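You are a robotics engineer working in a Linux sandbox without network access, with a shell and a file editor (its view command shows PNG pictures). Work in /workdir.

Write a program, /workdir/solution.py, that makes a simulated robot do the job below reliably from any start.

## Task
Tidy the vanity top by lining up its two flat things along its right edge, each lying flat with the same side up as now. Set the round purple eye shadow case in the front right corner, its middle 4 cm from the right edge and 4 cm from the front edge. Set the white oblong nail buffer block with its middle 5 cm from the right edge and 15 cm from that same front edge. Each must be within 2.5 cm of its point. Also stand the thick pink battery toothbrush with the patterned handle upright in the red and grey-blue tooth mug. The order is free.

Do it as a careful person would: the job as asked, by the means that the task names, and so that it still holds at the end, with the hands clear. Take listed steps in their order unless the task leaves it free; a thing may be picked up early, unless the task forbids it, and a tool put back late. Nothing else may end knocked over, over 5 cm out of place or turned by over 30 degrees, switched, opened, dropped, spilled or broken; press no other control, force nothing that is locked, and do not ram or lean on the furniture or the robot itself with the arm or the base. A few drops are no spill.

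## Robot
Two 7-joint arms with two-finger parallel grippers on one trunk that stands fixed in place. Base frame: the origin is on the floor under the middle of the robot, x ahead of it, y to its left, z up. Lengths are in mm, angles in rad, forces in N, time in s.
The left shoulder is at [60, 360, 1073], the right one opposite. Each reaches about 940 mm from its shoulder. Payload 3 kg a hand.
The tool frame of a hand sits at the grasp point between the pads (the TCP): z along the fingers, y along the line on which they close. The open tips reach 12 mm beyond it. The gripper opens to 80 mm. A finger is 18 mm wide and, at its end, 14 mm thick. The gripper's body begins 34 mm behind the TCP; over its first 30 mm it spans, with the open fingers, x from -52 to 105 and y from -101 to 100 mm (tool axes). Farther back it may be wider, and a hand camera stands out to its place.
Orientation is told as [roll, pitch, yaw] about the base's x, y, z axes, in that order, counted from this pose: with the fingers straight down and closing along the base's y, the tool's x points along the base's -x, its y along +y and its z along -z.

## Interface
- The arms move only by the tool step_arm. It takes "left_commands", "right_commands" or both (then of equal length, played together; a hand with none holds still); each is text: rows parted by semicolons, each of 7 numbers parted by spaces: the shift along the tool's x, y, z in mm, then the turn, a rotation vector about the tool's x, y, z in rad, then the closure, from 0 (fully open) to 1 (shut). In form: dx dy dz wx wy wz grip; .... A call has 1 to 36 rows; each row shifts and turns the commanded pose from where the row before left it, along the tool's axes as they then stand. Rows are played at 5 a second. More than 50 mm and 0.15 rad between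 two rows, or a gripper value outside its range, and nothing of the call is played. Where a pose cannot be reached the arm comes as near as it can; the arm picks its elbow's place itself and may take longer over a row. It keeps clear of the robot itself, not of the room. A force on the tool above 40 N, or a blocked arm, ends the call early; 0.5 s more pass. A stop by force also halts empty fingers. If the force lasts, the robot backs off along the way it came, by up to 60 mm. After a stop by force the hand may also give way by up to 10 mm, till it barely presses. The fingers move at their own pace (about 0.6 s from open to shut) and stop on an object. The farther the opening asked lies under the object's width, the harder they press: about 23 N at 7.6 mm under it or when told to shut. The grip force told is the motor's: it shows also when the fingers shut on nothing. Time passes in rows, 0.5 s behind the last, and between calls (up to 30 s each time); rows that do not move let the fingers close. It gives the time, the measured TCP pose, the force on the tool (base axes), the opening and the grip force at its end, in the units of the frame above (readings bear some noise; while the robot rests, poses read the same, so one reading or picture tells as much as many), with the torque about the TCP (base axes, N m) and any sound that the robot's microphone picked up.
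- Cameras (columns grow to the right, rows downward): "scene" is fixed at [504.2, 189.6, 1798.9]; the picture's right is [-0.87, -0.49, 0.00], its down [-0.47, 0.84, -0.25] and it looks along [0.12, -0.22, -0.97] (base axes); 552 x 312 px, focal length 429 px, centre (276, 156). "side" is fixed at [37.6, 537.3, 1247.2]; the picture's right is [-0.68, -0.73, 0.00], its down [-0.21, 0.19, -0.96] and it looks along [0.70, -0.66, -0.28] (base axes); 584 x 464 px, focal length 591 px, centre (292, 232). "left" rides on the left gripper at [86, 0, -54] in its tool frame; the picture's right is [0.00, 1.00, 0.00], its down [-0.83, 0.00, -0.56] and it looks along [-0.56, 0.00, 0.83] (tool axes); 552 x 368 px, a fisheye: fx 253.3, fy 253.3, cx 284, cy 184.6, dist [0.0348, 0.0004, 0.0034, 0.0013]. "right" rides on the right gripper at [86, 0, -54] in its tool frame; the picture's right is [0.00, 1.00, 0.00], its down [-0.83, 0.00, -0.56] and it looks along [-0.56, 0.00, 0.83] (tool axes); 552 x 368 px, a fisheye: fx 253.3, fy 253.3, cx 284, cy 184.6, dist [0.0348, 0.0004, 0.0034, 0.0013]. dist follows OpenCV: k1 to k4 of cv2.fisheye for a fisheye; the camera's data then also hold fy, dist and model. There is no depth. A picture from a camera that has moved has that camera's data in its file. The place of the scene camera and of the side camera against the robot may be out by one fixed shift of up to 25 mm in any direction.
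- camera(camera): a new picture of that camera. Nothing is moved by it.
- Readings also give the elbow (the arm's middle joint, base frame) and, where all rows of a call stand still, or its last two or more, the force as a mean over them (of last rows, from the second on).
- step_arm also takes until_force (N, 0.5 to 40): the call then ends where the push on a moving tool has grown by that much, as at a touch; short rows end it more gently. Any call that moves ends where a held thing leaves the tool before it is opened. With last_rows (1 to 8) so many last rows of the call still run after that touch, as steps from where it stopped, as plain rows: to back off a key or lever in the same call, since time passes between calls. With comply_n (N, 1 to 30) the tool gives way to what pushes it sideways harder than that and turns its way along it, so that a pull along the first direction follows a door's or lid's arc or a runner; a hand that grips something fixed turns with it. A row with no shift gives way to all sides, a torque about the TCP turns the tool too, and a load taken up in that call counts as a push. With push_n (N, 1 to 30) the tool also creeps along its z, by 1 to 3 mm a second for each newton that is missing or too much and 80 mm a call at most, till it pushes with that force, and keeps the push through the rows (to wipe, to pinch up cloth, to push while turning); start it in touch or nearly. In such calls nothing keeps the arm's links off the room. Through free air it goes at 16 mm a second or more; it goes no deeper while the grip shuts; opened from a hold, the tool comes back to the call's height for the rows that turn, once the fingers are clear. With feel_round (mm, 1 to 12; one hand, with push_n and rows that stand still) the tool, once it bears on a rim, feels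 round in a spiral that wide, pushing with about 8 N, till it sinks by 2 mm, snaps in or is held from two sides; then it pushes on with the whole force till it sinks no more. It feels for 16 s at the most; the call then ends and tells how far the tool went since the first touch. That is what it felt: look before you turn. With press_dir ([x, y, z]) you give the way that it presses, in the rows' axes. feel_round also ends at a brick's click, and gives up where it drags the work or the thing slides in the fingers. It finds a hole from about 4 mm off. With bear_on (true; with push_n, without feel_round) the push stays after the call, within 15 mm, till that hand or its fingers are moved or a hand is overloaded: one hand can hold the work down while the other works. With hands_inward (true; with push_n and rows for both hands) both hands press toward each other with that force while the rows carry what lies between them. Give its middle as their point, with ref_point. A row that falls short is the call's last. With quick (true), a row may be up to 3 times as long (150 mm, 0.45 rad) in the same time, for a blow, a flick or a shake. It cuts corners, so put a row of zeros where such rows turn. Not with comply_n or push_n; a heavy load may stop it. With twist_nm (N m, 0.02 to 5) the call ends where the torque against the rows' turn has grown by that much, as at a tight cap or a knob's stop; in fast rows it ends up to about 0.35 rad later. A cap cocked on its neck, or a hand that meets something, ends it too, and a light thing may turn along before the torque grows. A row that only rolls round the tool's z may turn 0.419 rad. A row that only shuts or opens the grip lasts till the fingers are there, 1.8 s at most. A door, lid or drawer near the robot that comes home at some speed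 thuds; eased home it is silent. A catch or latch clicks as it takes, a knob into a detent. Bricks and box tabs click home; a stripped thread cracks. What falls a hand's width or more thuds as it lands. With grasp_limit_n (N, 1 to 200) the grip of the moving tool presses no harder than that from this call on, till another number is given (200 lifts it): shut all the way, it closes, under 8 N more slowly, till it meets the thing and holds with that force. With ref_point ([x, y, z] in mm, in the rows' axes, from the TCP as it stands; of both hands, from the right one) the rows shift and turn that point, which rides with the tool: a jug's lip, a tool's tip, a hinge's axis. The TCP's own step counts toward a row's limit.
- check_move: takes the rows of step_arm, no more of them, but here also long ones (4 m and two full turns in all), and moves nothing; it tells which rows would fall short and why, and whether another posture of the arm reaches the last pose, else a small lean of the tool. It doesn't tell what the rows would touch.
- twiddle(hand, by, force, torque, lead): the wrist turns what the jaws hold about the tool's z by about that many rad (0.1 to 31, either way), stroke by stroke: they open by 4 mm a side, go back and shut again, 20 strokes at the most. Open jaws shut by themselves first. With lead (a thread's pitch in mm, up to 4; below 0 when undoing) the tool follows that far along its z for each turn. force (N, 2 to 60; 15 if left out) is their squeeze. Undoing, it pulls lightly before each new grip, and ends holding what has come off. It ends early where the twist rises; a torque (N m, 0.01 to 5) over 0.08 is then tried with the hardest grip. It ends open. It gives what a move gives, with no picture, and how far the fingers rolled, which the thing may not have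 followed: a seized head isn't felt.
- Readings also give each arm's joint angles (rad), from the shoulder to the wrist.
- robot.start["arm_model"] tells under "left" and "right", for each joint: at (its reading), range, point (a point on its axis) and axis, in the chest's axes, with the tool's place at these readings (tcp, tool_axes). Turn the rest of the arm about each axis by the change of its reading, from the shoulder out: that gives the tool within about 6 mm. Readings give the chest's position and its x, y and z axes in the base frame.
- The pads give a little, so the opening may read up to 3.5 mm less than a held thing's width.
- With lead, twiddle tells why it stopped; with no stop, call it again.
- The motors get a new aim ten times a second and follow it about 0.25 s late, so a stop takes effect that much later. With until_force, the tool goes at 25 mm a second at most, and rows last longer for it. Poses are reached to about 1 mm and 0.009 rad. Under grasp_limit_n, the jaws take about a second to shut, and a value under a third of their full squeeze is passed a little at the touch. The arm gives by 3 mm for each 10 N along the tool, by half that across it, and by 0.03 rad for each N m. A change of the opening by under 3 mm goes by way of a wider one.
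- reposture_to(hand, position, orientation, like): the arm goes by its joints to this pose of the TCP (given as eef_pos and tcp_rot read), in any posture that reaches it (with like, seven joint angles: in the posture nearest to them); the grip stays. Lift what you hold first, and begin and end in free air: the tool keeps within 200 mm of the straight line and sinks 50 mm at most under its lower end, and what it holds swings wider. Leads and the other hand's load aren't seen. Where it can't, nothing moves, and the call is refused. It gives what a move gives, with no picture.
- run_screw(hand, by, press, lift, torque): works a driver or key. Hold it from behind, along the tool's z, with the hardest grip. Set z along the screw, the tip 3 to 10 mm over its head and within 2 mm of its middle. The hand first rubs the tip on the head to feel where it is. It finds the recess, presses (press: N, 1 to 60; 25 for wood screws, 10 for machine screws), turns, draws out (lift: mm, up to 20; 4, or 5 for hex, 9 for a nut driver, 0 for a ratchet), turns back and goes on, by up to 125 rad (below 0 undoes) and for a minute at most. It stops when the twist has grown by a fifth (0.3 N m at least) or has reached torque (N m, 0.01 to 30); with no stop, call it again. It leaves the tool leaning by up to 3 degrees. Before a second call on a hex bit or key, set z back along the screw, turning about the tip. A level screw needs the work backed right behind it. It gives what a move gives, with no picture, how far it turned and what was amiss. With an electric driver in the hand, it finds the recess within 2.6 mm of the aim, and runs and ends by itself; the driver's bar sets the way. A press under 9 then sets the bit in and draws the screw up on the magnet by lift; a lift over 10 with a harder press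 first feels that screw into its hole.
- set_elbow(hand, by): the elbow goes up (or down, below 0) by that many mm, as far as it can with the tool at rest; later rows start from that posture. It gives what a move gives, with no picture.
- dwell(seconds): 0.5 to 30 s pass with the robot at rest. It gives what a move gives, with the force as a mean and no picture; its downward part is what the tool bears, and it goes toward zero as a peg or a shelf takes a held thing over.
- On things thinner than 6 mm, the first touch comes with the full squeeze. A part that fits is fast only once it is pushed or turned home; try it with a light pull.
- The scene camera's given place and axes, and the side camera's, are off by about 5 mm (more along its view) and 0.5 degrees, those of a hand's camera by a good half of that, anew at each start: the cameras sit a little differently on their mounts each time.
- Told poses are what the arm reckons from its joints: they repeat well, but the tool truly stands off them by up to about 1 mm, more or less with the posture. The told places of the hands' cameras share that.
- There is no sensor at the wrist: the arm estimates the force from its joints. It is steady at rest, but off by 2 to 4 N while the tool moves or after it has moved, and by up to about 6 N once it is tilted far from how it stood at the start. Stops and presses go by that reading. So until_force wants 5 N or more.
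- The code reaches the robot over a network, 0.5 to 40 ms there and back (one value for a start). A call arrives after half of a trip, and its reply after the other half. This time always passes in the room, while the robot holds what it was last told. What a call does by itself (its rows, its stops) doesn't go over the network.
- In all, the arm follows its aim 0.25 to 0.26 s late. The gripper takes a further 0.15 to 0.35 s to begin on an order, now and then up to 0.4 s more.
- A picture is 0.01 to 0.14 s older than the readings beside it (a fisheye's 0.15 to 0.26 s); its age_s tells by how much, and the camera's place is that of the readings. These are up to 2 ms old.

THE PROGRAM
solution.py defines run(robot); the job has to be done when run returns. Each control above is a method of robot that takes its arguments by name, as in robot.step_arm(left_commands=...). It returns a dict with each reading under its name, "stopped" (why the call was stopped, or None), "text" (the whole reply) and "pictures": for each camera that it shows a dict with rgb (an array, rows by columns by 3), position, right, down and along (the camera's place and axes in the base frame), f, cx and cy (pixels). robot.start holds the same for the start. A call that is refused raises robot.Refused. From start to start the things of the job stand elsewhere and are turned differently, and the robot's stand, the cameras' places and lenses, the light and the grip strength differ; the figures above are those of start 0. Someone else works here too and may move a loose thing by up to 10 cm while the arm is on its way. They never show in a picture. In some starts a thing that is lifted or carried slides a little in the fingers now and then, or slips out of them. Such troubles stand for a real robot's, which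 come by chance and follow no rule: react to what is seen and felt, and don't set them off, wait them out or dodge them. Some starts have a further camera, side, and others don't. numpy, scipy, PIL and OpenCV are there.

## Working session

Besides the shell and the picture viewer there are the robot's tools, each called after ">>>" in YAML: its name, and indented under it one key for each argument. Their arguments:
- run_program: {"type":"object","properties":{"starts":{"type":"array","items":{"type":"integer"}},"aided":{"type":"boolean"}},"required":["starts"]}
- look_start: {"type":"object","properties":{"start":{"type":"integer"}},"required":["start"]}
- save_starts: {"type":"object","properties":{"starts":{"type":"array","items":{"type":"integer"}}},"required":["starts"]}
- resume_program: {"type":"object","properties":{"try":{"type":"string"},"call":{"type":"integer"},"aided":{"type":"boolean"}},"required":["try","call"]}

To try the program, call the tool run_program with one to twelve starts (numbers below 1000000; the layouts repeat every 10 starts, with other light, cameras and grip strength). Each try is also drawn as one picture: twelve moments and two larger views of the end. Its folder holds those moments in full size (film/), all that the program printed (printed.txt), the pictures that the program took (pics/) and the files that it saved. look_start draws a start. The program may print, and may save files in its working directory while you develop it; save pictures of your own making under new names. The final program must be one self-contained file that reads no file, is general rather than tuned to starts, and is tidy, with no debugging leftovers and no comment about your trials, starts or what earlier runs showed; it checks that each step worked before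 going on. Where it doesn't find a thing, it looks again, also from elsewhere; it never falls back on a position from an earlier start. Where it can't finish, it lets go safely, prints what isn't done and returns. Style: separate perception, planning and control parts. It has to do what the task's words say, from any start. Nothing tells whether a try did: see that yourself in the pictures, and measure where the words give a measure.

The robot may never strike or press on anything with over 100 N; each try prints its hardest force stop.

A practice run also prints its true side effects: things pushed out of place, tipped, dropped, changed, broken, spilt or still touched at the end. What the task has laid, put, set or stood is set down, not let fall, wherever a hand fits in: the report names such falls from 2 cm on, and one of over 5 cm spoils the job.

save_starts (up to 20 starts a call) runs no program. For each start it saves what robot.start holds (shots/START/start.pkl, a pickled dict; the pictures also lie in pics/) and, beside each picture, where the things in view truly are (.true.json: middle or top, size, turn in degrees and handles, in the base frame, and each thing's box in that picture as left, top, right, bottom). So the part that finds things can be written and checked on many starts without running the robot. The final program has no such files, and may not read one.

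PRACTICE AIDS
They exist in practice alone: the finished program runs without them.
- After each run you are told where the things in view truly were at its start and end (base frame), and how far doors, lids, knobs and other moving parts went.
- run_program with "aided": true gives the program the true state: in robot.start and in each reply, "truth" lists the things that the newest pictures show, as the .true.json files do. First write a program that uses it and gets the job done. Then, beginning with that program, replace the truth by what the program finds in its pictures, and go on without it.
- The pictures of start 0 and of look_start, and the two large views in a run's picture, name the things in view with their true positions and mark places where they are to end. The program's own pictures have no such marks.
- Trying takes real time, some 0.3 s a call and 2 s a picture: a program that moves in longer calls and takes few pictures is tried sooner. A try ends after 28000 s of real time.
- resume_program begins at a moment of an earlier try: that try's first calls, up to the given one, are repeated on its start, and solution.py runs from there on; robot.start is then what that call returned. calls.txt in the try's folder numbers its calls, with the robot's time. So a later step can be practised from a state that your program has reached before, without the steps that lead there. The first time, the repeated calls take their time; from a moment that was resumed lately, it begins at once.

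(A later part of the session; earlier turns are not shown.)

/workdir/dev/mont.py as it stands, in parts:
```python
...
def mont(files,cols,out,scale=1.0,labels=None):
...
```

```bash
cd /workdir; ls; ls runs src dev; wc -l src/* dev/*.py; cat src/a_head.py
```

```text
dev
pics
runs
shots
solution.py
src
start0
dev:
base.py
cam.py
clear.py
m_left.png
m_right.png
m_scene.png
m_side.png
mont.py
plantest.py
plantest2.py
tab.py
truth_job.py
z.png

runs:
002_start0
003_start0
004_start0
005_start0
006_start0
007_start0
007_start5
007_start7

src:
a_head.py
c_plan.py
d_control.py
  139 src/a_head.py
  302 src/c_plan.py
   95 src/d_control.py
   18 dev/base.py
   27 dev/cam.py
   53 dev/clear.py
   12 dev/mont.py
   18 dev/plantest.py
   17 dev/plantest2.py
   17 dev/tab.py
  113 dev/truth_job.py
  811 total
"""Tidy the vanity: line up the eye shadow case and the nail buffer along the
right edge, and stand the pink battery toothbrush in the tooth mug.

The file has four parts: geometry, perception, planning and control; the job
at the end puts them together.  Lengths are in mm, angles in rad.  Once the
vanity is found, all places are in its frame: the origin is the front right
corner of the top, x points to the mirror, y to the left and z up.
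"""
import itertools
from collections import namedtuple

import cv2
import numpy as np
from scipy import ndimage
from scipy.optimize import least_squares
from scipy.spatial.transform import Rotation

# =============================================================================
# The job, and the shapes of the things in it
# =============================================================================

CASE_GOAL = np.array([40.0, 40.0, 0.0])
BUFFER_GOAL = np.array([150.0, 50.0, 0.0])

TOP_HEIGHT = 830.0
MIRROR_X = 354.0
BASIN_MIDDLE, BASIN_RADII = np.array([143.0, 507.0]), np.array([228.0, 274.0])

CASE_RADIUS, CASE_HEIGHT = 26.0, 16.0
BUFFER_SIZE = np.array([85.0, 26.0, 16.0])
MUG_HEIGHT, MUG_FLOOR, MUG_RIM_RADIUS, MUG_FOOT_RADIUS = 125.0, 7.0, 32.5, 27.0
BRUSH_LENGTH = 178.0
# Height above the foot and radius: handle, shoulder, neck.
BRUSH_PROFILE = np.array([[0, 12.8], [84, 13.3], [118, 3.7], [164, 3.1]])
BRUSH_HEAD_HEIGHT, BRUSH_HEAD_RADIUS = 171.0, 7.0

# =============================================================================
# Geometry
# =============================================================================

UP = np.array([0.0, 0.0, 1.0])
FINGERS_DOWN = np.diag([-1.0, 1.0, -1.0])
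deg = np.radians


class Pose:
    """A place p and axes R (as columns)."""

    def __init__(self, p, R=np.eye(3)):
        self.p, self.R = np.array(p, float), R

    def __matmul__(self, inner):
        return Pose(self.place(inner.p), self.R @ inner.R)

    def place(self, points):
        """Points given in this frame, as seen from outside."""
        return np.asarray(points, float) @ self.R.T + self.p

    def local(self, points):
        """Points given from outside, as seen in this frame."""
        return (np.asarray(points, float) - self.p) @ self.R

    def inverse(self):
        return Pose(-self.p @ self.R, self.R.T)

    def shifted(self, by):
        return Pose(self.p + by, self.R)

    def backed(self, by):
        """The pose drawn back along its own z."""
        return self.shifted(-by * self.R[:, 2])

    def distance_to(self, other):
        return norm(other.p - self.p)

    def angle_to(self, other):
        return norm(Rotation.from_matrix(self.R.T @ other.R).as_rotvec())

    @property
    def yaw(self):
        return np.arctan2(self.R[1, 0], self.R[0, 0])


def norm(v):
    return np.linalg.norm(v, axis=-1)


def unit(v):
    return v / (norm(v)[..., None] + 1e-12)


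def heading(angle):
    """Level unit vectors at these angles from x."""
    return np.stack([np.cos(angle), np.sin(angle), np.zeros_like(angle)], -1)


def wrap(angle, period=2 * np.pi):
    return (angle + period / 2) % period - period / 2


def turn(vector):
    return Rotation.from_rotvec(vector).as_matrix()


def level_pose(x, y, yaw=0.0, z=0.0):
    return Pose([x, y, z], turn(UP * yaw))


def axes_along(axis):
    """The least turn that brings z onto this axis."""
    pivot = np.cross(UP, axis)
    return turn(unit(pivot) * np.arctan2(norm(pivot), axis[2]))


def hand_axes(yaw, tilt=0.0):
    """Tool axes with the fingers raised by tilt from straight down toward yaw."""
    return turn(UP * yaw) @ turn([0, -tilt, 0]) @ FINGERS_DOWN


def hand_yaw(pose):
    return np.arctan2(-pose.R[0, 1], pose.R[1, 1])


def steps(start, end, stride, angle):
    """Poses along the straight way to end, at most stride and angle apart."""
    spin = Rotation.from_matrix(start.R.T @ end.R).as_rotvec()
    count = int(np.ceil(max(start.distance_to(end) / stride, norm(spin) / angle, 1)))
    return [Pose(start.p + share * (end.p - start.p), start.R @ turn(share * spin))
            for share in np.arange(1, count + 1) / count]


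def path_steps(path, stride, angle):
    return [pose for a, b in zip(path, path[1:]) for pose in steps(a, b, stride, angle)]


def brush_radius(height):
    return np.interp(height, *BRUSH_PROFILE.T)
```

```bash
cd /workdir; cat src/c_plan.py
```

```text
# =============================================================================
# Planning
# =============================================================================

def chain(a, b, radius, spacing=6.0):
    """Spheres (x, y, z, radius) along a line."""
    points = np.linspace(a, b, int(norm(np.subtract(b, a)) / spacing) + 2)
    return np.c_[points, np.full(len(points), radius)]


def hoop(middle, radii, z, radius, count):
    """Spheres along a level ellipse."""
    points = middle + heading(np.arange(count) * 2 * np.pi / count)[:, :2] * radii
    return np.c_[points, np.full((count, 2), (z, radius))]


def vanity_fixtures():
    """What stands on and beside the vanity and has to be kept clear of."""
    holder = np.array([279.0, 96.0])
    parts = [hoop(BASIN_MIDDLE, BASIN_RADII - inset, 0, 18, 160) for inset in (19, 38)]
    parts += [hoop(holder, 55, z, 6, 40) for z in (8, 30, 55, 80, 100)]
    # The toothbrushes in the holder lean outward, the tubes stand between them.
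    for x, y, lean in ((230, 85, -165), (229, 102, 175), (234, 119, 153), (238, 68, -141),
                       (251, 57, -122), (300, 138, 60), (316, 72, -33)):
        middle = np.array([x, y, 108])
        parts.append(chain(middle, middle + 19 * heading(deg(lean)) + 96 * UP, 7))
    parts += [chain((243, 133, z), (285, 121, z), 5) for z in (120, 145, 169)]
    parts += [chain((306, 127, z), (310, 80, z), 5) for z in (150, 175, 202)]
    # The tap, and the bottles on the trolley to the right.
    parts += [chain((335, 508, 20), (335, 508, 110), 32), chain((335, 508, 70), (205, 508, 70), 22),
              chain((335, 508, 105), (240, 508, 130), 20)]
    parts += [chain((x, -220, 0), (x, -220, 180), 45, 30) for x in (150, 200, 250, 300)]
    return np.vstack(parts)


def brush_spheres():
    heights = np.arange(13.0, 168.0, 5.0)
    shaft = np.c_[np.outer(heights, UP), brush_radius(heights)]
    head = chain((-3, 0, BRUSH_HEAD_HEIGHT), (3, 0, BRUSH_HEAD_HEIGHT), BRUSH_HEAD_RADIUS + 0.5)
    return np.vstack([shaft, head])


FIXTURES = vanity_fixtures()
SPHERES = {
    "case": hoop(0, CASE_RADIUS - 8, 8, 8, 16),
    "buffer": np.vstack([chain((-36, y, 8), (36, y, 8), 8) for y in (-5.5, 5.5)]),
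    "mug": np.vstack([hoop(0, np.interp(z, (0, MUG_HEIGHT), (MUG_FOOT_RADIUS, MUG_RIM_RADIUS)) - 1.5,
                           z, 1.5, 32) for z in np.linspace(10, MUG_HEIGHT - 1.5, 15)]),
    "brush": brush_spheres(),
    "green brush": brush_spheres(),
}

# Boxes in the tool's frame: lowest corner, highest corner, rounding around them.
HAND_BOXES = np.array([
    [-21, -101, -105, 21, 101, -36, 0],   # body
    [-25, -105, -165, 25, 92, -105, 0],   # cable and handle
    [-52, -14, -90, -30, 14, -54, 0],     # box on its back
    [75, -14, -87, 108, 14, -52, 0],      # camera
    [21, -6, -105, 80, 6, -72, 0],        # camera's arm
    [0, 0, -260, 0, 0, -130, 46],         # wrist
], float)
FINGER_BOXES = np.array([                 # the finger on the +y side, from its pad's face
    [-9, 0, -9, 9, 14, 11, 0],
    [-9.5, 3, -15, 9.5, 17, -9, 0],
    [-10, 6, -21, 10, 21, -15, 0],
    [-10.5, 9, -36, 10.5, 26, -21, 0],
], float)
FINGER_WEIGHT = 2.5   # fingers are placed more exactly than the hand's far ends


def placed(spheres, pose):
    return np.c_[pose.place(spheres[:, :3]), spheres[:, 3]]


def hand_boxes(gap):
    """Middles, half sizes and roundings of the hand's boxes, and a weight for each."""
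    boxes = np.vstack([HAND_BOXES, FINGER_BOXES, FINGER_BOXES])
    middles, halves = (boxes[:, 3:6] + boxes[:, :3]) / 2, (boxes[:, 3:6] - boxes[:, :3]) / 2
    middles[len(HAND_BOXES):, 1] += gap / 2
    middles[-len(FINGER_BOXES):, 1] *= -1
    weights = np.where(np.arange(len(boxes)) < len(HAND_BOXES), 1.0, FINGER_WEIGHT)
    return middles, halves, boxes[:, 6], weights


class Room:
    """Tells how clear the hand stays of the fixtures and of the things as last seen."""

    WIDE = 40.0

    def __init__(self, things, without=None):
        self.spheres = np.vstack([FIXTURES] + [placed(SPHERES[name], pose) for name, pose
                                               in things.items() if name != without])

    def _near(self, point, distance):
        return self.spheres[norm(self.spheres[:, :3] - point) - self.spheres[:, 3] < distance]

    def hand_clearance(self, poses, gap):
        middles, halves, rounding, weights = hand_boxes(gap)
        least = self.WIDE
        for pose in poses:
            spheres = self._near(pose.backed(110).p, 200)
            outside = np.abs(pose.local(spheres[:, :3])[:, None] - middles) - halves
            free = norm(np.maximum(outside, 0)) + np.minimum(outside.max(-1), 0) - spheres[:, 3:]
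            centres, reach = pose.place(middles), halves @ np.abs(pose.R).T
            to_mirror = MIRROR_X + 3 - centres[:, 0] - reach[:, 0]
            to_top = np.where(weights == 1, centres[:, 2] - reach[:, 2], np.inf)
            free = np.minimum(free.min(0, initial=np.inf), np.minimum(to_mirror, to_top))
            least = min(least, ((free - rounding) * weights).min())
        return least

    def load_clearance(self, name, poses):
        """The same for a carried thing at these poses of its own."""
        least = self.WIDE
        for pose in poses:
            own = placed(SPHERES[name], pose)
            spheres = self._near(own[:, :3].mean(0), 130)
            free = norm(own[:, None, :3] - spheres[:, :3]) - own[:, 3:] - spheres[:, 3]
            least = min(least, free.min(initial=np.inf), (MIRROR_X - own[:, 0] - own[:, 3]).min())
        return least

    def path_clearance(self, path, gap):
        return self.hand_clearance(path[:1] + path_steps(path, 15.0, 0.15), gap)


def easy_yaw(shoulder, point):
    """The hand's yaw at this point with the wrist in the middle of its range."""
    return np.arctan2(point[1] - shoulder[1], point[0] - shoulder[0])


def twist(shoulder, pose):
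    return wrap(hand_yaw(pose) - easy_yaw(shoulder, pose.p))


def untwisted(shoulder, path):
    """The path with half turns split, so that they go the way that the wrist allows."""
    result = path[:1]
    for a, b in zip(path, path[1:]):
        if abs(twist(shoulder, a) - twist(shoulder, b)) > deg(150):
            middle = (a.p + b.p) / 2
            result.append(Pose(middle, hand_axes(easy_yaw(shoulder, middle))))
        result.append(b)
    return result


def free_routes(room, shoulder, start, goal, gap):
    """Ways for the empty hand that keep clear, the shortest first."""
    def drawn(pose, front, height):
        return Pose([min(pose.p[0], front), pose.p[1], max(pose.p[2], height)], pose.R)

    enough = min(20.0, room.hand_clearance([start, goal], gap) - 2.0)
    for front, height in ((np.inf, 0), (np.inf, 110), (120, 110), (50, 110), (np.inf, 290),
                          (200, 290), (50, 290)):
        path = [start, drawn(start, front, height), drawn(goal, front, height), goal]
        if height == 0:
            path = [start, goal]
        path = untwisted(shoulder, path)
        if room.path_clearance(path, gap) >= enough:
            yield path[1:]


def parking_pose(side, pose):
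    """The nearest pose in which this hand is out of the other one's way."""
    x, y, z = pose.p
    y = max(y, 520.0) if side == "left" else min(y, -200.0)
    return Pose([min(x, 0.0), y, max(z, 370.0)], pose.R)


# ---- flat things ------------------------------------------------------------

Transfer = namedtuple("Transfer", "gap pick carry place")
WIDTHS = {"case": 2 * CASE_RADIUS, "buffer": BUFFER_SIZE[1], "brush": 7.0}
HOVER = 75.0
MAX_TWIST = deg(105)


def tip_depth(tilt):
    """How far the fingertips reach under the TCP."""
    return 11.3 * np.cos(tilt) + 9.0 * np.sin(tilt)


def flat_grips(name, at):
    """Hand poses that grip a flat thing low down, each with its opening and a cost."""
    if name == "case":
        ways = [(yaw, 0.0) for yaw in deg(np.arange(0, 360, 15))]
    else:
        ways = itertools.product((at.yaw, at.yaw + np.pi), (0.0, -16.0, 16.0, -28.0, 28.0))
    for (yaw, along), tilt, play in itertools.product(ways, deg([0, 12, 24]), (20.0, 12.0)):
        point = at.place([along, 0, 0]) + UP * (tip_depth(tilt) + 1.5)
        cost = 12 * tilt + abs(along) / 3 + (20 - play) / 2
        yield Pose(point, hand_axes(yaw, tilt)), WIDTHS[name] + play, cost


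def flat_goals(name, at, point):
    """Poses for the thing at this point, each with a cost; the buffer goes along the edge."""
    if name == "case":
        return [(level_pose(*point[:2], at.yaw + deg(by)), 0.0) for by in range(0, 360, 30)]
    return [(level_pose(*point[:2], deg(yaw)), 20 * abs(np.sin(deg(yaw))))
            for yaw in range(0, 360, 30)]


def carry_path(room, name, at, pick, place):
    """The lowest way from pick to place on which hand and thing keep clear, or None."""
    held = pick.inverse() @ at
    for lift, front in itertools.product((12.0, 26.0), (np.inf, 90.0, 55.0)):
        up, over = pick.shifted(UP * lift), place.shifted(UP * lift)
        vias = [Pose([front, *pose.p[1:]], pose.R) for pose in (up, over) if pose.p[0] > front]
        path = [up, *vias, over]
        poses = path_steps(path, 12.0, 0.15)
        ends = room.load_clearance(name, [at, place @ held])
        if (room.hand_clearance(poses, WIDTHS[name]) > 7.0
                and room.load_clearance(name, [pose @ held for pose in poses]) > min(7.0, ends)):
            return path
    return None


def flat_transfers(things, name, point, shoulder):
    """Ways to move a flat thing to a point, the best first."""
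    room, at = Room(things, without=name), things[name]

    def rated(pose, gap):
        if abs(twist(shoulder, pose)) > MAX_TWIST:
            return np.inf
        free = room.path_clearance([pose, pose.backed(HOVER)], gap)
        return np.inf if free < 6.0 else max(0.0, 22.0 - free) + 1.5 * twist(shoulder, pose) ** 2

    grips = [(cost + rated(pick, gap), pick, gap) for pick, gap, cost in flat_grips(name, at)]
    goals = [(goal, cost) for goal, cost in flat_goals(name, at, point)
             if room.load_clearance(name, [goal]) > 4.0]
    options = []
    for cost, pick, gap in sorted(grips, key=lambda grip: grip[0])[:24]:
        for goal, goal_cost in goals if np.isfinite(cost) else ():
            place = goal @ at.inverse() @ pick
            if pick.angle_to(place) < deg(150):
                total = cost + goal_cost + pick.angle_to(place) + rated(place, WIDTHS[name] + 14)
                options.append((total, gap, pick, place))
    for total, gap, pick, place in sorted(options, key=lambda option: option[0]):
        carry = carry_path(room, name, at, pick, place) if np.isfinite(total) else None
        if carry:
            yield Transfer(gap, pick, carry, place)


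# ---- the toothbrush ---------------------------------------------------------

NECK_HEIGHT = 151.0      # high enough for the fingers to stay above the mug's rim
NECK_GAP, RELEASE_GAP = 16.0, 28.0
APPROACH = 100.0


def neck_grips(things, shoulder):
    """Hand poses that take the standing brush by its neck, the best first."""
    room, neck = Room(things, without="brush"), things["brush"].place(UP * NECK_HEIGHT)
    options = []
    for tilt, yaw in itertools.product(deg([42, 48, 54]), deg(np.arange(-60, 41, 4))):
        pick = Pose(neck, hand_axes(yaw, tilt)).backed(1.5)
        free = min(room.path_clearance([pick, pick.backed(APPROACH)], NECK_GAP),
                   room.path_clearance([pick, pick.shifted(UP * 60)], WIDTHS["brush"]))
        if free > 4.0:
            cost = -min(free, 16.0) + 10 * abs(tilt - deg(54)) + 2 * twist(shoulder, pick) ** 2
            options.append((cost, pick))
    return [pick for _, pick in sorted(options, key=lambda option: option[0])]


def hand_for_brush(held, foot, axis, yaw):
    """The hand pose, at about this yaw, that gives the held brush this foot and axis."""
    plumb = axes_along(held.R[:, 2]).T
    plumb = turn(UP * (yaw - hand_yaw(Pose([0, 0, 0], plumb)))) @ plumb
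    axes = axes_along(axis) @ plumb
    return Pose(foot - axes @ held.p, axes)


def insertion(mug, held, yaw, lean, toward):
    """Hand poses that enter the mug plumb and set the brush on its floor, leaning."""
    path = []
    for height, share in ((MUG_HEIGHT + 22, 0.0), (MUG_HEIGHT - 25, 0.0), (50.0, 0.8), (MUG_FLOOR, 1.0)):
        way, angle = heading(toward), share * lean
        foot = mug.p + UP * (height + 13 * np.sin(angle)) + way * share * (4 - 55 * lean)
        axis = UP * np.cos(angle) + way * np.sin(angle)
        path.append(hand_for_brush(held, foot, axis, yaw * (0.6 + 0.4 * share)))
    return path


def insertions(things, held, shoulder):
    """Ways to put the held brush into the mug, the best first."""
    room, options = Room(things, without="brush"), []
    for yaw, lean, toward in itertools.product(deg(np.arange(-47, 41, 3)), deg([0, 4, 7, 9, 11]),
                                               deg(np.arange(75, 226, 15))):
        if lean == 0 and toward != np.pi:
            continue
        path = insertion(things["mug"], held, yaw, lean, toward)
        free = room.hand_clearance(path[-1:], RELEASE_GAP)
        if free > 2.0:
            options.append((25 * lean + twist(shoulder, path[-1]) ** 2, free, path))
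    options.sort(key=lambda option: option[0] - min(option[1], 16.0))
    rated = []
    for cost, free, path in options[:40]:
        free = min(free, room.path_clearance(path, WIDTHS["brush"]),
                   room.path_clearance([path[-1], path[-1].backed(APPROACH)], RELEASE_GAP))
        if free > 2.0:
            rated.append((cost - min(free, 16.0), path))
    return [path for _, path in sorted(rated, key=lambda option: option[0])]
```

```bash
cd /workdir; cat src/d_control.py; cat dev/truth_job.py
```

```text
# =============================================================================
# Control
# =============================================================================

class Setback(Exception):
    """A step did not work; the job looks again and takes it anew."""


class Arm:
    """One arm, moved through poses that are given in the vanity's frame."""

    MAX_ROWS, MAX_GAP = 36, 80.0
    FAST, CARRY, SLOW = (40.0, 0.12), (16.0, 0.08), (4.0, 0.03)  # mm and rad a row

    def __init__(self, robot, side):
        self.robot, self.side = robot, side
        self.frame = Pose([0, 0, 0])
        self.reading = robot.start
        self.aim = self._measured()
        self.closure = 0.0
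        chest = Pose(robot.start["chest position"], np.array(robot.start["chest axes"]).T)
        self._shoulder = chest.place(robot.start["arm_model"][side]["point"][0])

    def _measured(self):
        angles = self.reading[self.side + "_tcp_rot"]
        return Pose(self.reading[self.side + "_eef_pos"],
                    Rotation.from_euler("xyz", angles).as_matrix() @ FINGERS_DOWN)

    @property
    def pose(self):
        return self.frame.inverse() @ self._measured()

    @property
    def shoulder(self):
        return self.frame.local(self._shoulder)

    @property
    def gap(self):
        return self.reading[self.side + "_finger_gap"]

    def _commands(self, start, poses):
        rows = []
        for a, b in zip([start] + poses, poses):
            spin = Rotation.from_matrix(a.R.T @ b.R).as_rotvec()
            rows.append(" ".join(f"{v:.5f}" for v in (*a.local(b.p), *spin, self.closure)))
        return {self.side + "_commands": "; ".join(rows)}

    def _play(self, poses, **options):
        """Plays one row for each pose; tells whether the call ran to its end."""
        self.reading = self.robot.step_arm(**self._commands(self.aim, poses), **options)
        now = self._measured()
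        on_aim = now.distance_to(poses[-1]) < 2.0 and now.angle_to(poses[-1]) < 0.02
        self.aim = poses[-1] if on_aim and not self.reading["stopped"] else now
        return not self.reading["stopped"]

    def reaches(self, path):
        """Whether the arm can follow these poses from where it is."""
        poses = [self.frame @ pose for pose in path]
        try:
            reply = self.robot.check_move(**self._commands(self.aim, poses))
        except self.robot.Refused:
            return False
        return "every row is in reach" in reply["text"]

    def try_move(self, path, pace=FAST, **options):
        """Follows the poses; tells whether the last one was reached."""
        poses = path_steps([self.aim] + [self.frame @ pose for pose in path], *pace)
        for first in range(0, len(poses), self.MAX_ROWS):
            if not self._play(poses[first:first + self.MAX_ROWS], **options):
                return False
        return self.pose.distance_to(path[-1]) < 4.0 and self.pose.angle_to(path[-1]) < 0.05

    def move(self, path, pace=FAST, **options):
        if not self.try_move(path, pace, **options):
            raise Setback(f"the {self.side} hand stopped short: {self.reading['stopped']}")

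    def feel(self, path):
        """Follows the poses slowly up to the first touch; tells whether there was none."""
        return self.try_move(path, self.SLOW, until_force=6)

    def set_gap(self, gap):
        closure = 1 - gap / self.MAX_GAP
        if closure != self.closure:
            self.closure = closure
            self._play([self.aim] * 3)

    def holds(self, width):
        """Whether the shut fingers stand as far apart as a thing of this width asks."""
        return self.closure == 1 and width - 4.5 < self.gap < width + 4.5

    def look(self):
        """A picture of this hand's camera."""
        return self.robot.camera(camera=self.side)["pictures"][self.side]


# ---------------- development only: the job on true state, logging pictures
import pickle
class Job:
    def __init__(s,robot):
        s.robot=robot;s.arms={k:Arm(robot,k) for k in ('left','right')};s.things={};s.log=[]
        v=[t for t in robot.start['truth'] if t['name']=='vanity right top'][0]
        f=level_pose(*v['top'][:2],deg(v['yaw']+90),TOP_HEIGHT);s.frame=f@level_pose(-128,-110)
        for a in s.arms.values(): a.frame=s.frame
        s.things['green brush']=level_pose(336,237);s.take(robot.start['truth'],None)
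    def take(s,truth,arm):
        for t in truth:
            n={'nail buffer':'buffer','eye shadow case':'case','tooth mug':'mug','battery toothbrush':'brush'}.get(t['name'])
            if not n: continue
            c=s.frame.local(t['centre'])
            if n=='brush' and norm(c-[336,237,89])<4: continue
            P=level_pose(c[0],c[1],deg(t['yaw'])-s.frame.yaw+(np.pi/2 if n=='brush' else 0))
            if n=='brush': s.bc=c;s.bt=t['tilt']
            if n in s.things and not(arm and arm.closure==1) and P.distance_to(s.things[n])>3: print('  !!',n,'now',P.p.round(),'was',s.things[n].p.round(),'tilt',t['tilt'],'z',c[2])
            s.things[n]=P
    def look(s,arm,tag):
        r=s.robot.camera(camera=arm.side);s.take(r['truth'],arm)
        pic=dict(r['pictures'][arm.side]);pic['rgb']=np.array(pic['rgb'])
        s.log.append(dict(tag=tag,side=arm.side,pic=pic,truth=r['truth'],pose=(arm._measured().p,arm._measured().R),gap=arm.gap,frame=(s.frame.p,s.frame.R)))
    def travel(s,arm,goal,gap):
        for path in free_routes(Room(s.things),arm.shoulder,arm.pose,goal,max(gap,arm.gap)):
            if arm.reaches(path):
                arm.closure=1-gap/80;arm.move(path);return
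        raise Setback('no route')
    def use(s,arm):
        for o in s.arms.values():
            if o is not arm:
                g=parking_pose(o.side,o.pose)
                if g.distance_to(o.pose)>10: s.travel(o,Pose(g.p,hand_axes(easy_yaw(o.shoulder,g.p))),80)
    def by_distance(s,*pts): return sorted(s.arms.values(),key=lambda a:max(norm(a.shoulder[:2]-p[:2]) for p in pts))
    def survey(s):
        arm=s.by_distance(np.array([150,120.]))[0];s.use(arm)
        for p,y,t in (((40,60,170),0,0),((60,190,170),-15,0)):
            s.travel(arm,Pose(p,hand_axes(deg(y),deg(t))),80);s.look(arm,'survey')
    def plan(s,arm,name,goal):
        for t in itertools.islice(flat_transfers(s.things,name,goal,arm.shoulder),6):
            h=t.pick.backed(HOVER)
            if arm.reaches(untwisted(arm.shoulder,[arm.pose,h])[1:]+[t.pick,*t.carry,t.place]): return t
            print('  unreachable')
    def flat(s,name,goal):
        for arm in s.by_distance(s.things[name].p,goal):
            s.use(arm);t=s.plan(arm,name,goal)
            if t: break
        else: raise Setback('no plan')
        for _ in range(4):
            was=s.things[name]
            s.travel(arm,t.pick.backed(HOVER),t.gap);s.look(arm,'hover '+name)
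            if was.distance_to(s.things[name])<2:
                arm.move([t.pick.backed(22)],Arm.CARRY);s.look(arm,'low '+name)
                if was.distance_to(s.things[name])<2: break
                arm.move([t.pick.backed(HOVER)])
            t=s.plan(arm,name,goal)
        ok=arm.feel([t.pick]);s.look(arm,'at '+name)
        if was.distance_to(s.things[name])>4 or not ok:
            arm.move([t.pick.backed(HOVER)]);raise Setback('not there')
        arm.set_gap(0);g0=arm.gap
        ok=arm.try_move(t.carry,Arm.CARRY);print(name,arm.side,'gap',g0,arm.gap,arm.reading['stopped'],round(arm.reading['t']))
        s.look(arm,'carry '+name)
        if ok and arm.holds(WIDTHS[name]):
            ok=arm.feel([t.place.shifted(-2*UP)]);print('  down',ok,(arm.pose.p-t.place.p).round(1),arm.gap)
        arm.set_gap(WIDTHS[name]+14)
        arm.move([arm.pose.backed(HOVER)],Arm.CARRY);s.look(arm,'after '+name)
    def brush(s):
        arm=s.arms['left'];s.use(arm)
        for p,y,t in (((130,150,230),10,25),((170,320,200),-30,35)):
            s.travel(arm,Pose(p,hand_axes(deg(y),deg(t))),80 if y>0 else NECK_GAP);s.look(arm,'back')
        for _ in range(4):
            was=s.things['brush']
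            for pick in neck_grips(s.things,arm.shoulder):
                if arm.reaches([pick.backed(APPROACH),pick,pick.shifted(UP*150)]): break
                print('  unreachable')
            s.travel(arm,pick.backed(APPROACH),NECK_GAP);s.look(arm,'far')
            if was.distance_to(s.things['brush'])>2: continue
            arm.move([pick.backed(32)],Arm.CARRY);s.look(arm,'near')
            if was.distance_to(s.things['brush'])<2: break
            arm.move([pick.backed(APPROACH)])
        ok=arm.feel([pick]);s.look(arm,'neck');arm.set_gap(0);print('brush',ok,arm.gap,round(np.degrees(hand_yaw(pick))),np.round(arm.reading['left_joint angles'],2))
        def held():
            p=arm.pose;c=p.local(s.bc);n=np.array([0,0,1.5]);ax=unit(n-c);print('  held',c.round(1),s.bt,arm.gap,round(arm.reading['t']))
            return Pose(c-89*ax,axes_along(ax))
        away=np.array([-10,6,0.])
        arm.move([pick.shifted(UP*4),pick.shifted(away+UP*14)],Arm.SLOW);s.look(arm,'lift');held()
        arm.move([pick.shifted(away*2+UP*150)],Arm.CARRY);s.look(arm,'up');H=held()
        if not arm.holds(7): raise Setback('lost')
        for k in range(2):
            for path in insertions(s.things,H,arm.shoulder):
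                if arm.reaches(path): break
                print('  unreachable')
            if k==0:
                arm.move([path[0].shifted([-45,0,0])],Arm.CARRY);s.look(arm,'before mug');H=held()
        arm.move(path[:1],Arm.CARRY);s.look(arm,'over mug');held()
        ok=arm.feel(path[1:2]);s.look(arm,'in mug');held()
        ok=ok and arm.feel(path[2:]+[path[-1].shifted(-3*UP)]);print('  down',ok,(arm.pose.p-path[-1].p).round(1),round(np.degrees(hand_yaw(path[-1]))),np.round(arm.reading['left_joint angles'],2),arm.reading['left_elbow']);s.look(arm,'down');held()
        arm.set_gap(RELEASE_GAP);arm.move([arm.pose.backed(APPROACH)],Arm.SLOW);s.look(arm,'after brush')
        s.travel(arm,Pose((130,150,230),hand_axes(deg(10),deg(25))),80);s.look(arm,'end')
def run(robot):
    np.set_printoptions(legacy="1.25",precision=1,suppress=True)
    j=Job(robot)
    try:
        j.survey()
        for n,g in (('buffer',BUFFER_GOAL),('case',CASE_GOAL)):
            for k in range(4):
                if norm(j.things[n].p-g)<12: break
                try: j.flat(n,g)
                except Setback as e: print('SETBACK',e)
        try: j.brush()
        except Setback as e: print('SETBACK',e);j.look(j.arms['left'],'fail')
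        print('END',{k:v.p[:2].round() for k,v in j.things.items()},j.bc.round(),j.bt)
    finally: pickle.dump(j.log,open('log.pkl','wb'))
```

```bash
cd /workdir; cat dev/mont.py dev/cam.py dev/tab.py dev/base.py
```

```text
import cv2,numpy as np,sys
def mont(files,cols,out,scale=1.0,labels=None):
    ims=[cv2.imread(f) if isinstance(f,str) else f for f in files]
    ims=[cv2.resize(i,None,fx=scale,fy=scale,interpolation=cv2.INTER_CUBIC) for i in ims]
    h=max(i.shape[0] for i in ims);w=max(i.shape[1] for i in ims)
    rows=(len(ims)+cols-1)//cols
    M=np.zeros((rows*h,cols*w,3),np.uint8)
    for k,i in enumerate(ims):
        r,c=divmod(k,cols)
        M[r*h:r*h+i.shape[0],c*w:c*w+i.shape[1]]=i
        if labels: cv2.putText(M,str(labels[k]),(c*w+4,r*h+16),0,0.55,(0,0,255),2)
    cv2.imwrite(out,M)
import numpy as np, json, cv2, glob
class Cam:
    def __init__(s,f):
        d=json.load(open(f.replace('.png','.json'))); s.d=d
        s.img=cv2.imread(f); s.p=np.array(d['position']); s.R=np.array([d['right'],d['down'],d['along']])
        s.f=d['f'];s.c=np.array([d['cx'],d['cy']]);s.k=d.get('dist')
    def proj(s,P):
        q=(np.asarray(P,float)-s.p)@s.R.T
        if s.k is None: return q[...,:2]/q[...,2:]*s.f+s.c
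        r=np.hypot(q[...,0],q[...,1])+1e-9; t=np.arctan2(r,q[...,2]); k=s.k
        td=t*(1+k[0]*t**2+k[1]*t**4+k[2]*t**6+k[3]*t**8)
        return q[...,:2]*(td/r)[...,None]*s.f+s.c
    def ray(s,uv):
        m=(np.asarray(uv,float)-s.c)/s.f
        if s.k is None: v=np.concatenate([m,np.ones(m.shape[:-1]+(1,))],-1)
        else:
            td=np.linalg.norm(m,axis=-1)+1e-9;t=td.copy();k=s.k
            for _ in range(10): t=td/(1+k[0]*t**2+k[1]*t**4+k[2]*t**6+k[3]*t**8)
            v=np.concatenate([m*(np.sin(t)/td)[...,None],np.cos(t)[...,None]],-1)
        v=v@s.R; return v/np.linalg.norm(v,axis=-1,keepdims=True)
    def warp(s,P):
        uv=s.proj(P).astype(np.float32); return cv2.remap(s.img,uv[...,0],uv[...,1],cv2.INTER_CUBIC)
def tri(obs):
    A=np.zeros((3,3));b=np.zeros(3)
    for c,uv in obs:
        v=c.ray(uv);M=np.eye(3)-np.outer(v,v);A+=M;b+=M@c.p
    X=np.linalg.solve(A,b); return X,[np.round(c.proj(X)-uv,1) for c,uv in obs]
import json,pickle,sys,glob,os
def truth(i):
    T={}
    for f in sorted(glob.glob(f'shots/{i}/pics/*.true.json')):
        for t in json.load(open(f))['things']:
            T.setdefault(t['name'],t)
    return T
if __name__=='__main__':
  for i in sorted(int(x) for x in os.listdir('shots')):
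    T=truth(i); s=pickle.load(open(f'shots/{i}/start.pkl','rb'))
    print(i, 'top',T['vanity right top']['top'],T['vanity right top']['size'],T['vanity right top']['yaw'],list(s['pictures']), s['left_eef_pos'],s['right_eef_pos'])
    for n in ['nail buffer','eye shadow case','battery toothbrush','tooth mug']:
        t=T.get(n); print('    ',n,t and (t['centre'],t['size'],t['yaw']))
def frame(i):
    import numpy as np
    v=truth(i)['vanity right top'];a=np.radians(v['yaw']+90); R=np.array([[np.cos(a),-np.sin(a),0],[np.sin(a),np.cos(a),0],[0,0,1]])
    return np.array([*v['top'][:2],0])+R@[-128,-110,0],R
import numpy as np, pickle
from scipy.spatial.transform import Rotation as Rot
R0=np.diag([-1.,1,-1])
def rot(rpy): return Rot.from_euler('xyz',rpy).as_matrix()@R0
class Arm:
    def __init__(s,robot,h): s.r=robot;s.h=h;s.last=robot.start;s.grip=0
    def pose(s): return np.array(s.last[s.h+'_eef_pos']),rot(s.last[s.h+'_tcp_rot'])
    def rows(s,p,R,step=40,turn=.12):
        p0,Ra=s.pose(); rv=Rot.from_matrix(Ra.T@R).as_rotvec()
        n=int(max(1,np.ceil(np.linalg.norm(p-p0)/step),np.ceil(np.linalg.norm(rv)/turn)))
        out=[]
        for i in range(n):
            Ri=Ra@Rot.from_rotvec(rv*i/n).as_matrix()
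            out.append([*(Ri.T@(p-p0)/n),*(rv/n),s.grip])
        return '; '.join(' '.join('%.4f'%v for v in r) for r in out)
    def go(s,p,R,**k):
        s.last=s.r.step_arm(**{s.h+'_commands':s.rows(np.array(p,float),R)},**k)
        q,Q=s.pose(); print('go',p,'err',np.round(q-p,1),np.round(Rot.from_matrix(Q.T@R).as_rotvec(),3),s.last['stopped'],s.last['t'],list(s.last.get('pictures',{})))
```

```bash
cd /workdir; cat > dev/logs.py <<'E'
import pickle,sys,cv2,numpy as np
sys.path.insert(0,'/workdir/dev')
from mont import mont
def load(run): return pickle.load(open(f'/workdir/runs/{run}/log.pkl','rb'))
if __name__=='__main__':
    L=load(sys.argv[1]); idx=[int(x) for x in sys.argv[2].split(',')] if len(sys.argv)>2 else range(len(L))
    print([(i,l['tag']) for i,l in enumerate(L)])
    sc=float(sys.argv[3]) if len(sys.argv)>3 else 1
    cols=int(sys.argv[4]) if len(sys.argv)>4 else 3
    mont([L[i]['pic']['rgb'][...,::-1].copy() for i in idx],cols,'/workdir/dev/z.png',sc,[f"{i} {L[i]['tag']}" for i in idx])
E
python dev/logs.py 007_start5 0,1,2,3,4,5,6,7,8,9,10,11; python - <<'E'
import sys; sys.path.insert(0,'/workdir/dev')
from logs import *
L=load('007_start5'); print({k:(v if k!='rgb' else v.shape) for k,v in L[0]['pic'].items()})
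E
```

```text
[(0, 'survey'), (1, 'survey'), (2, 'hover buffer'), (3, 'low buffer'), (4, 'at buffer'), (5, 'carry buffer'), (6, 'after buffer'), (7, 'hover case'), (8, 'low case'), (9, 'at case'), (10, 'carry case'), (11, 'after case'), (12, 'back'), (13, 'back'), (14, 'far'), (15, 'near'), (16, 'neck'), (17, 'lift'), (18, 'up'), (19, 'before mug'), (20, 'over mug'), (21, 'in mug'), (22, 'down'), (23, 'after brush'), (24, 'end')]
{'position': array([ 326.6,  -99.7, 1053.9]), 'right': array([ 9.e-04,  1.e+00, -2.e-04]), 'down': array([ 8.266e-01, -6.000e-04,  5.629e-01]), 'along': array([ 5.629e-01, -7.000e-04, -8.266e-01]), 'f': 253.3, 'cx': 284.0, 'cy': 184.6, 'fy': 253.3, 'dist': array([0.0348, 0.0004, 0.0034, 0.0013]), 'model': 'fisheye', 'age_s': 0.18, 'rgb': (368, 552, 3)}
```

View /workdir/dev/z.png

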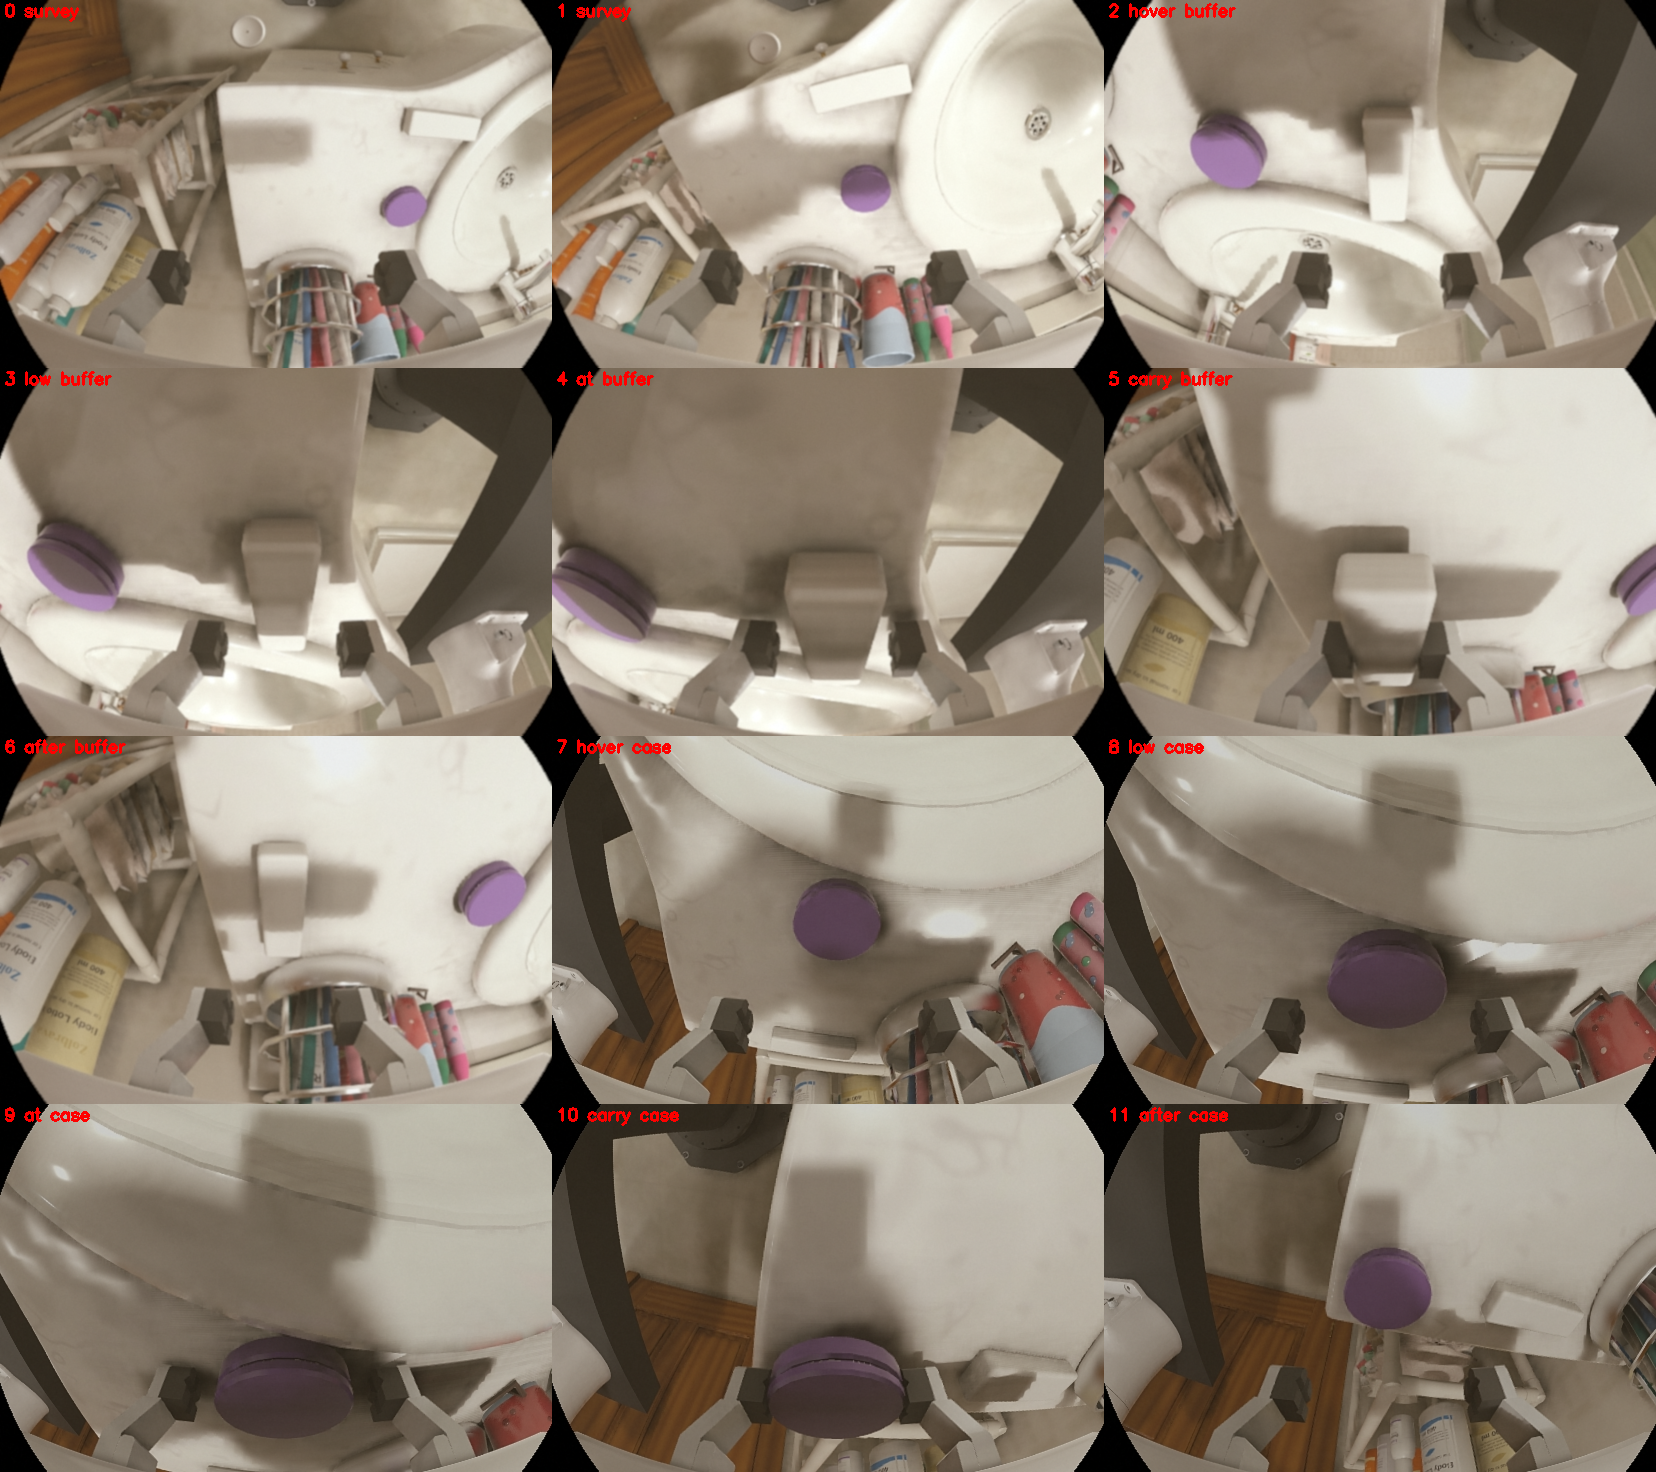

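```bash
cd /workdir; python dev/logs.py 007_start5 12,13,14,15,16,17,18,19,20,21,22,23 >/dev/null
```

```text
(no output)
```

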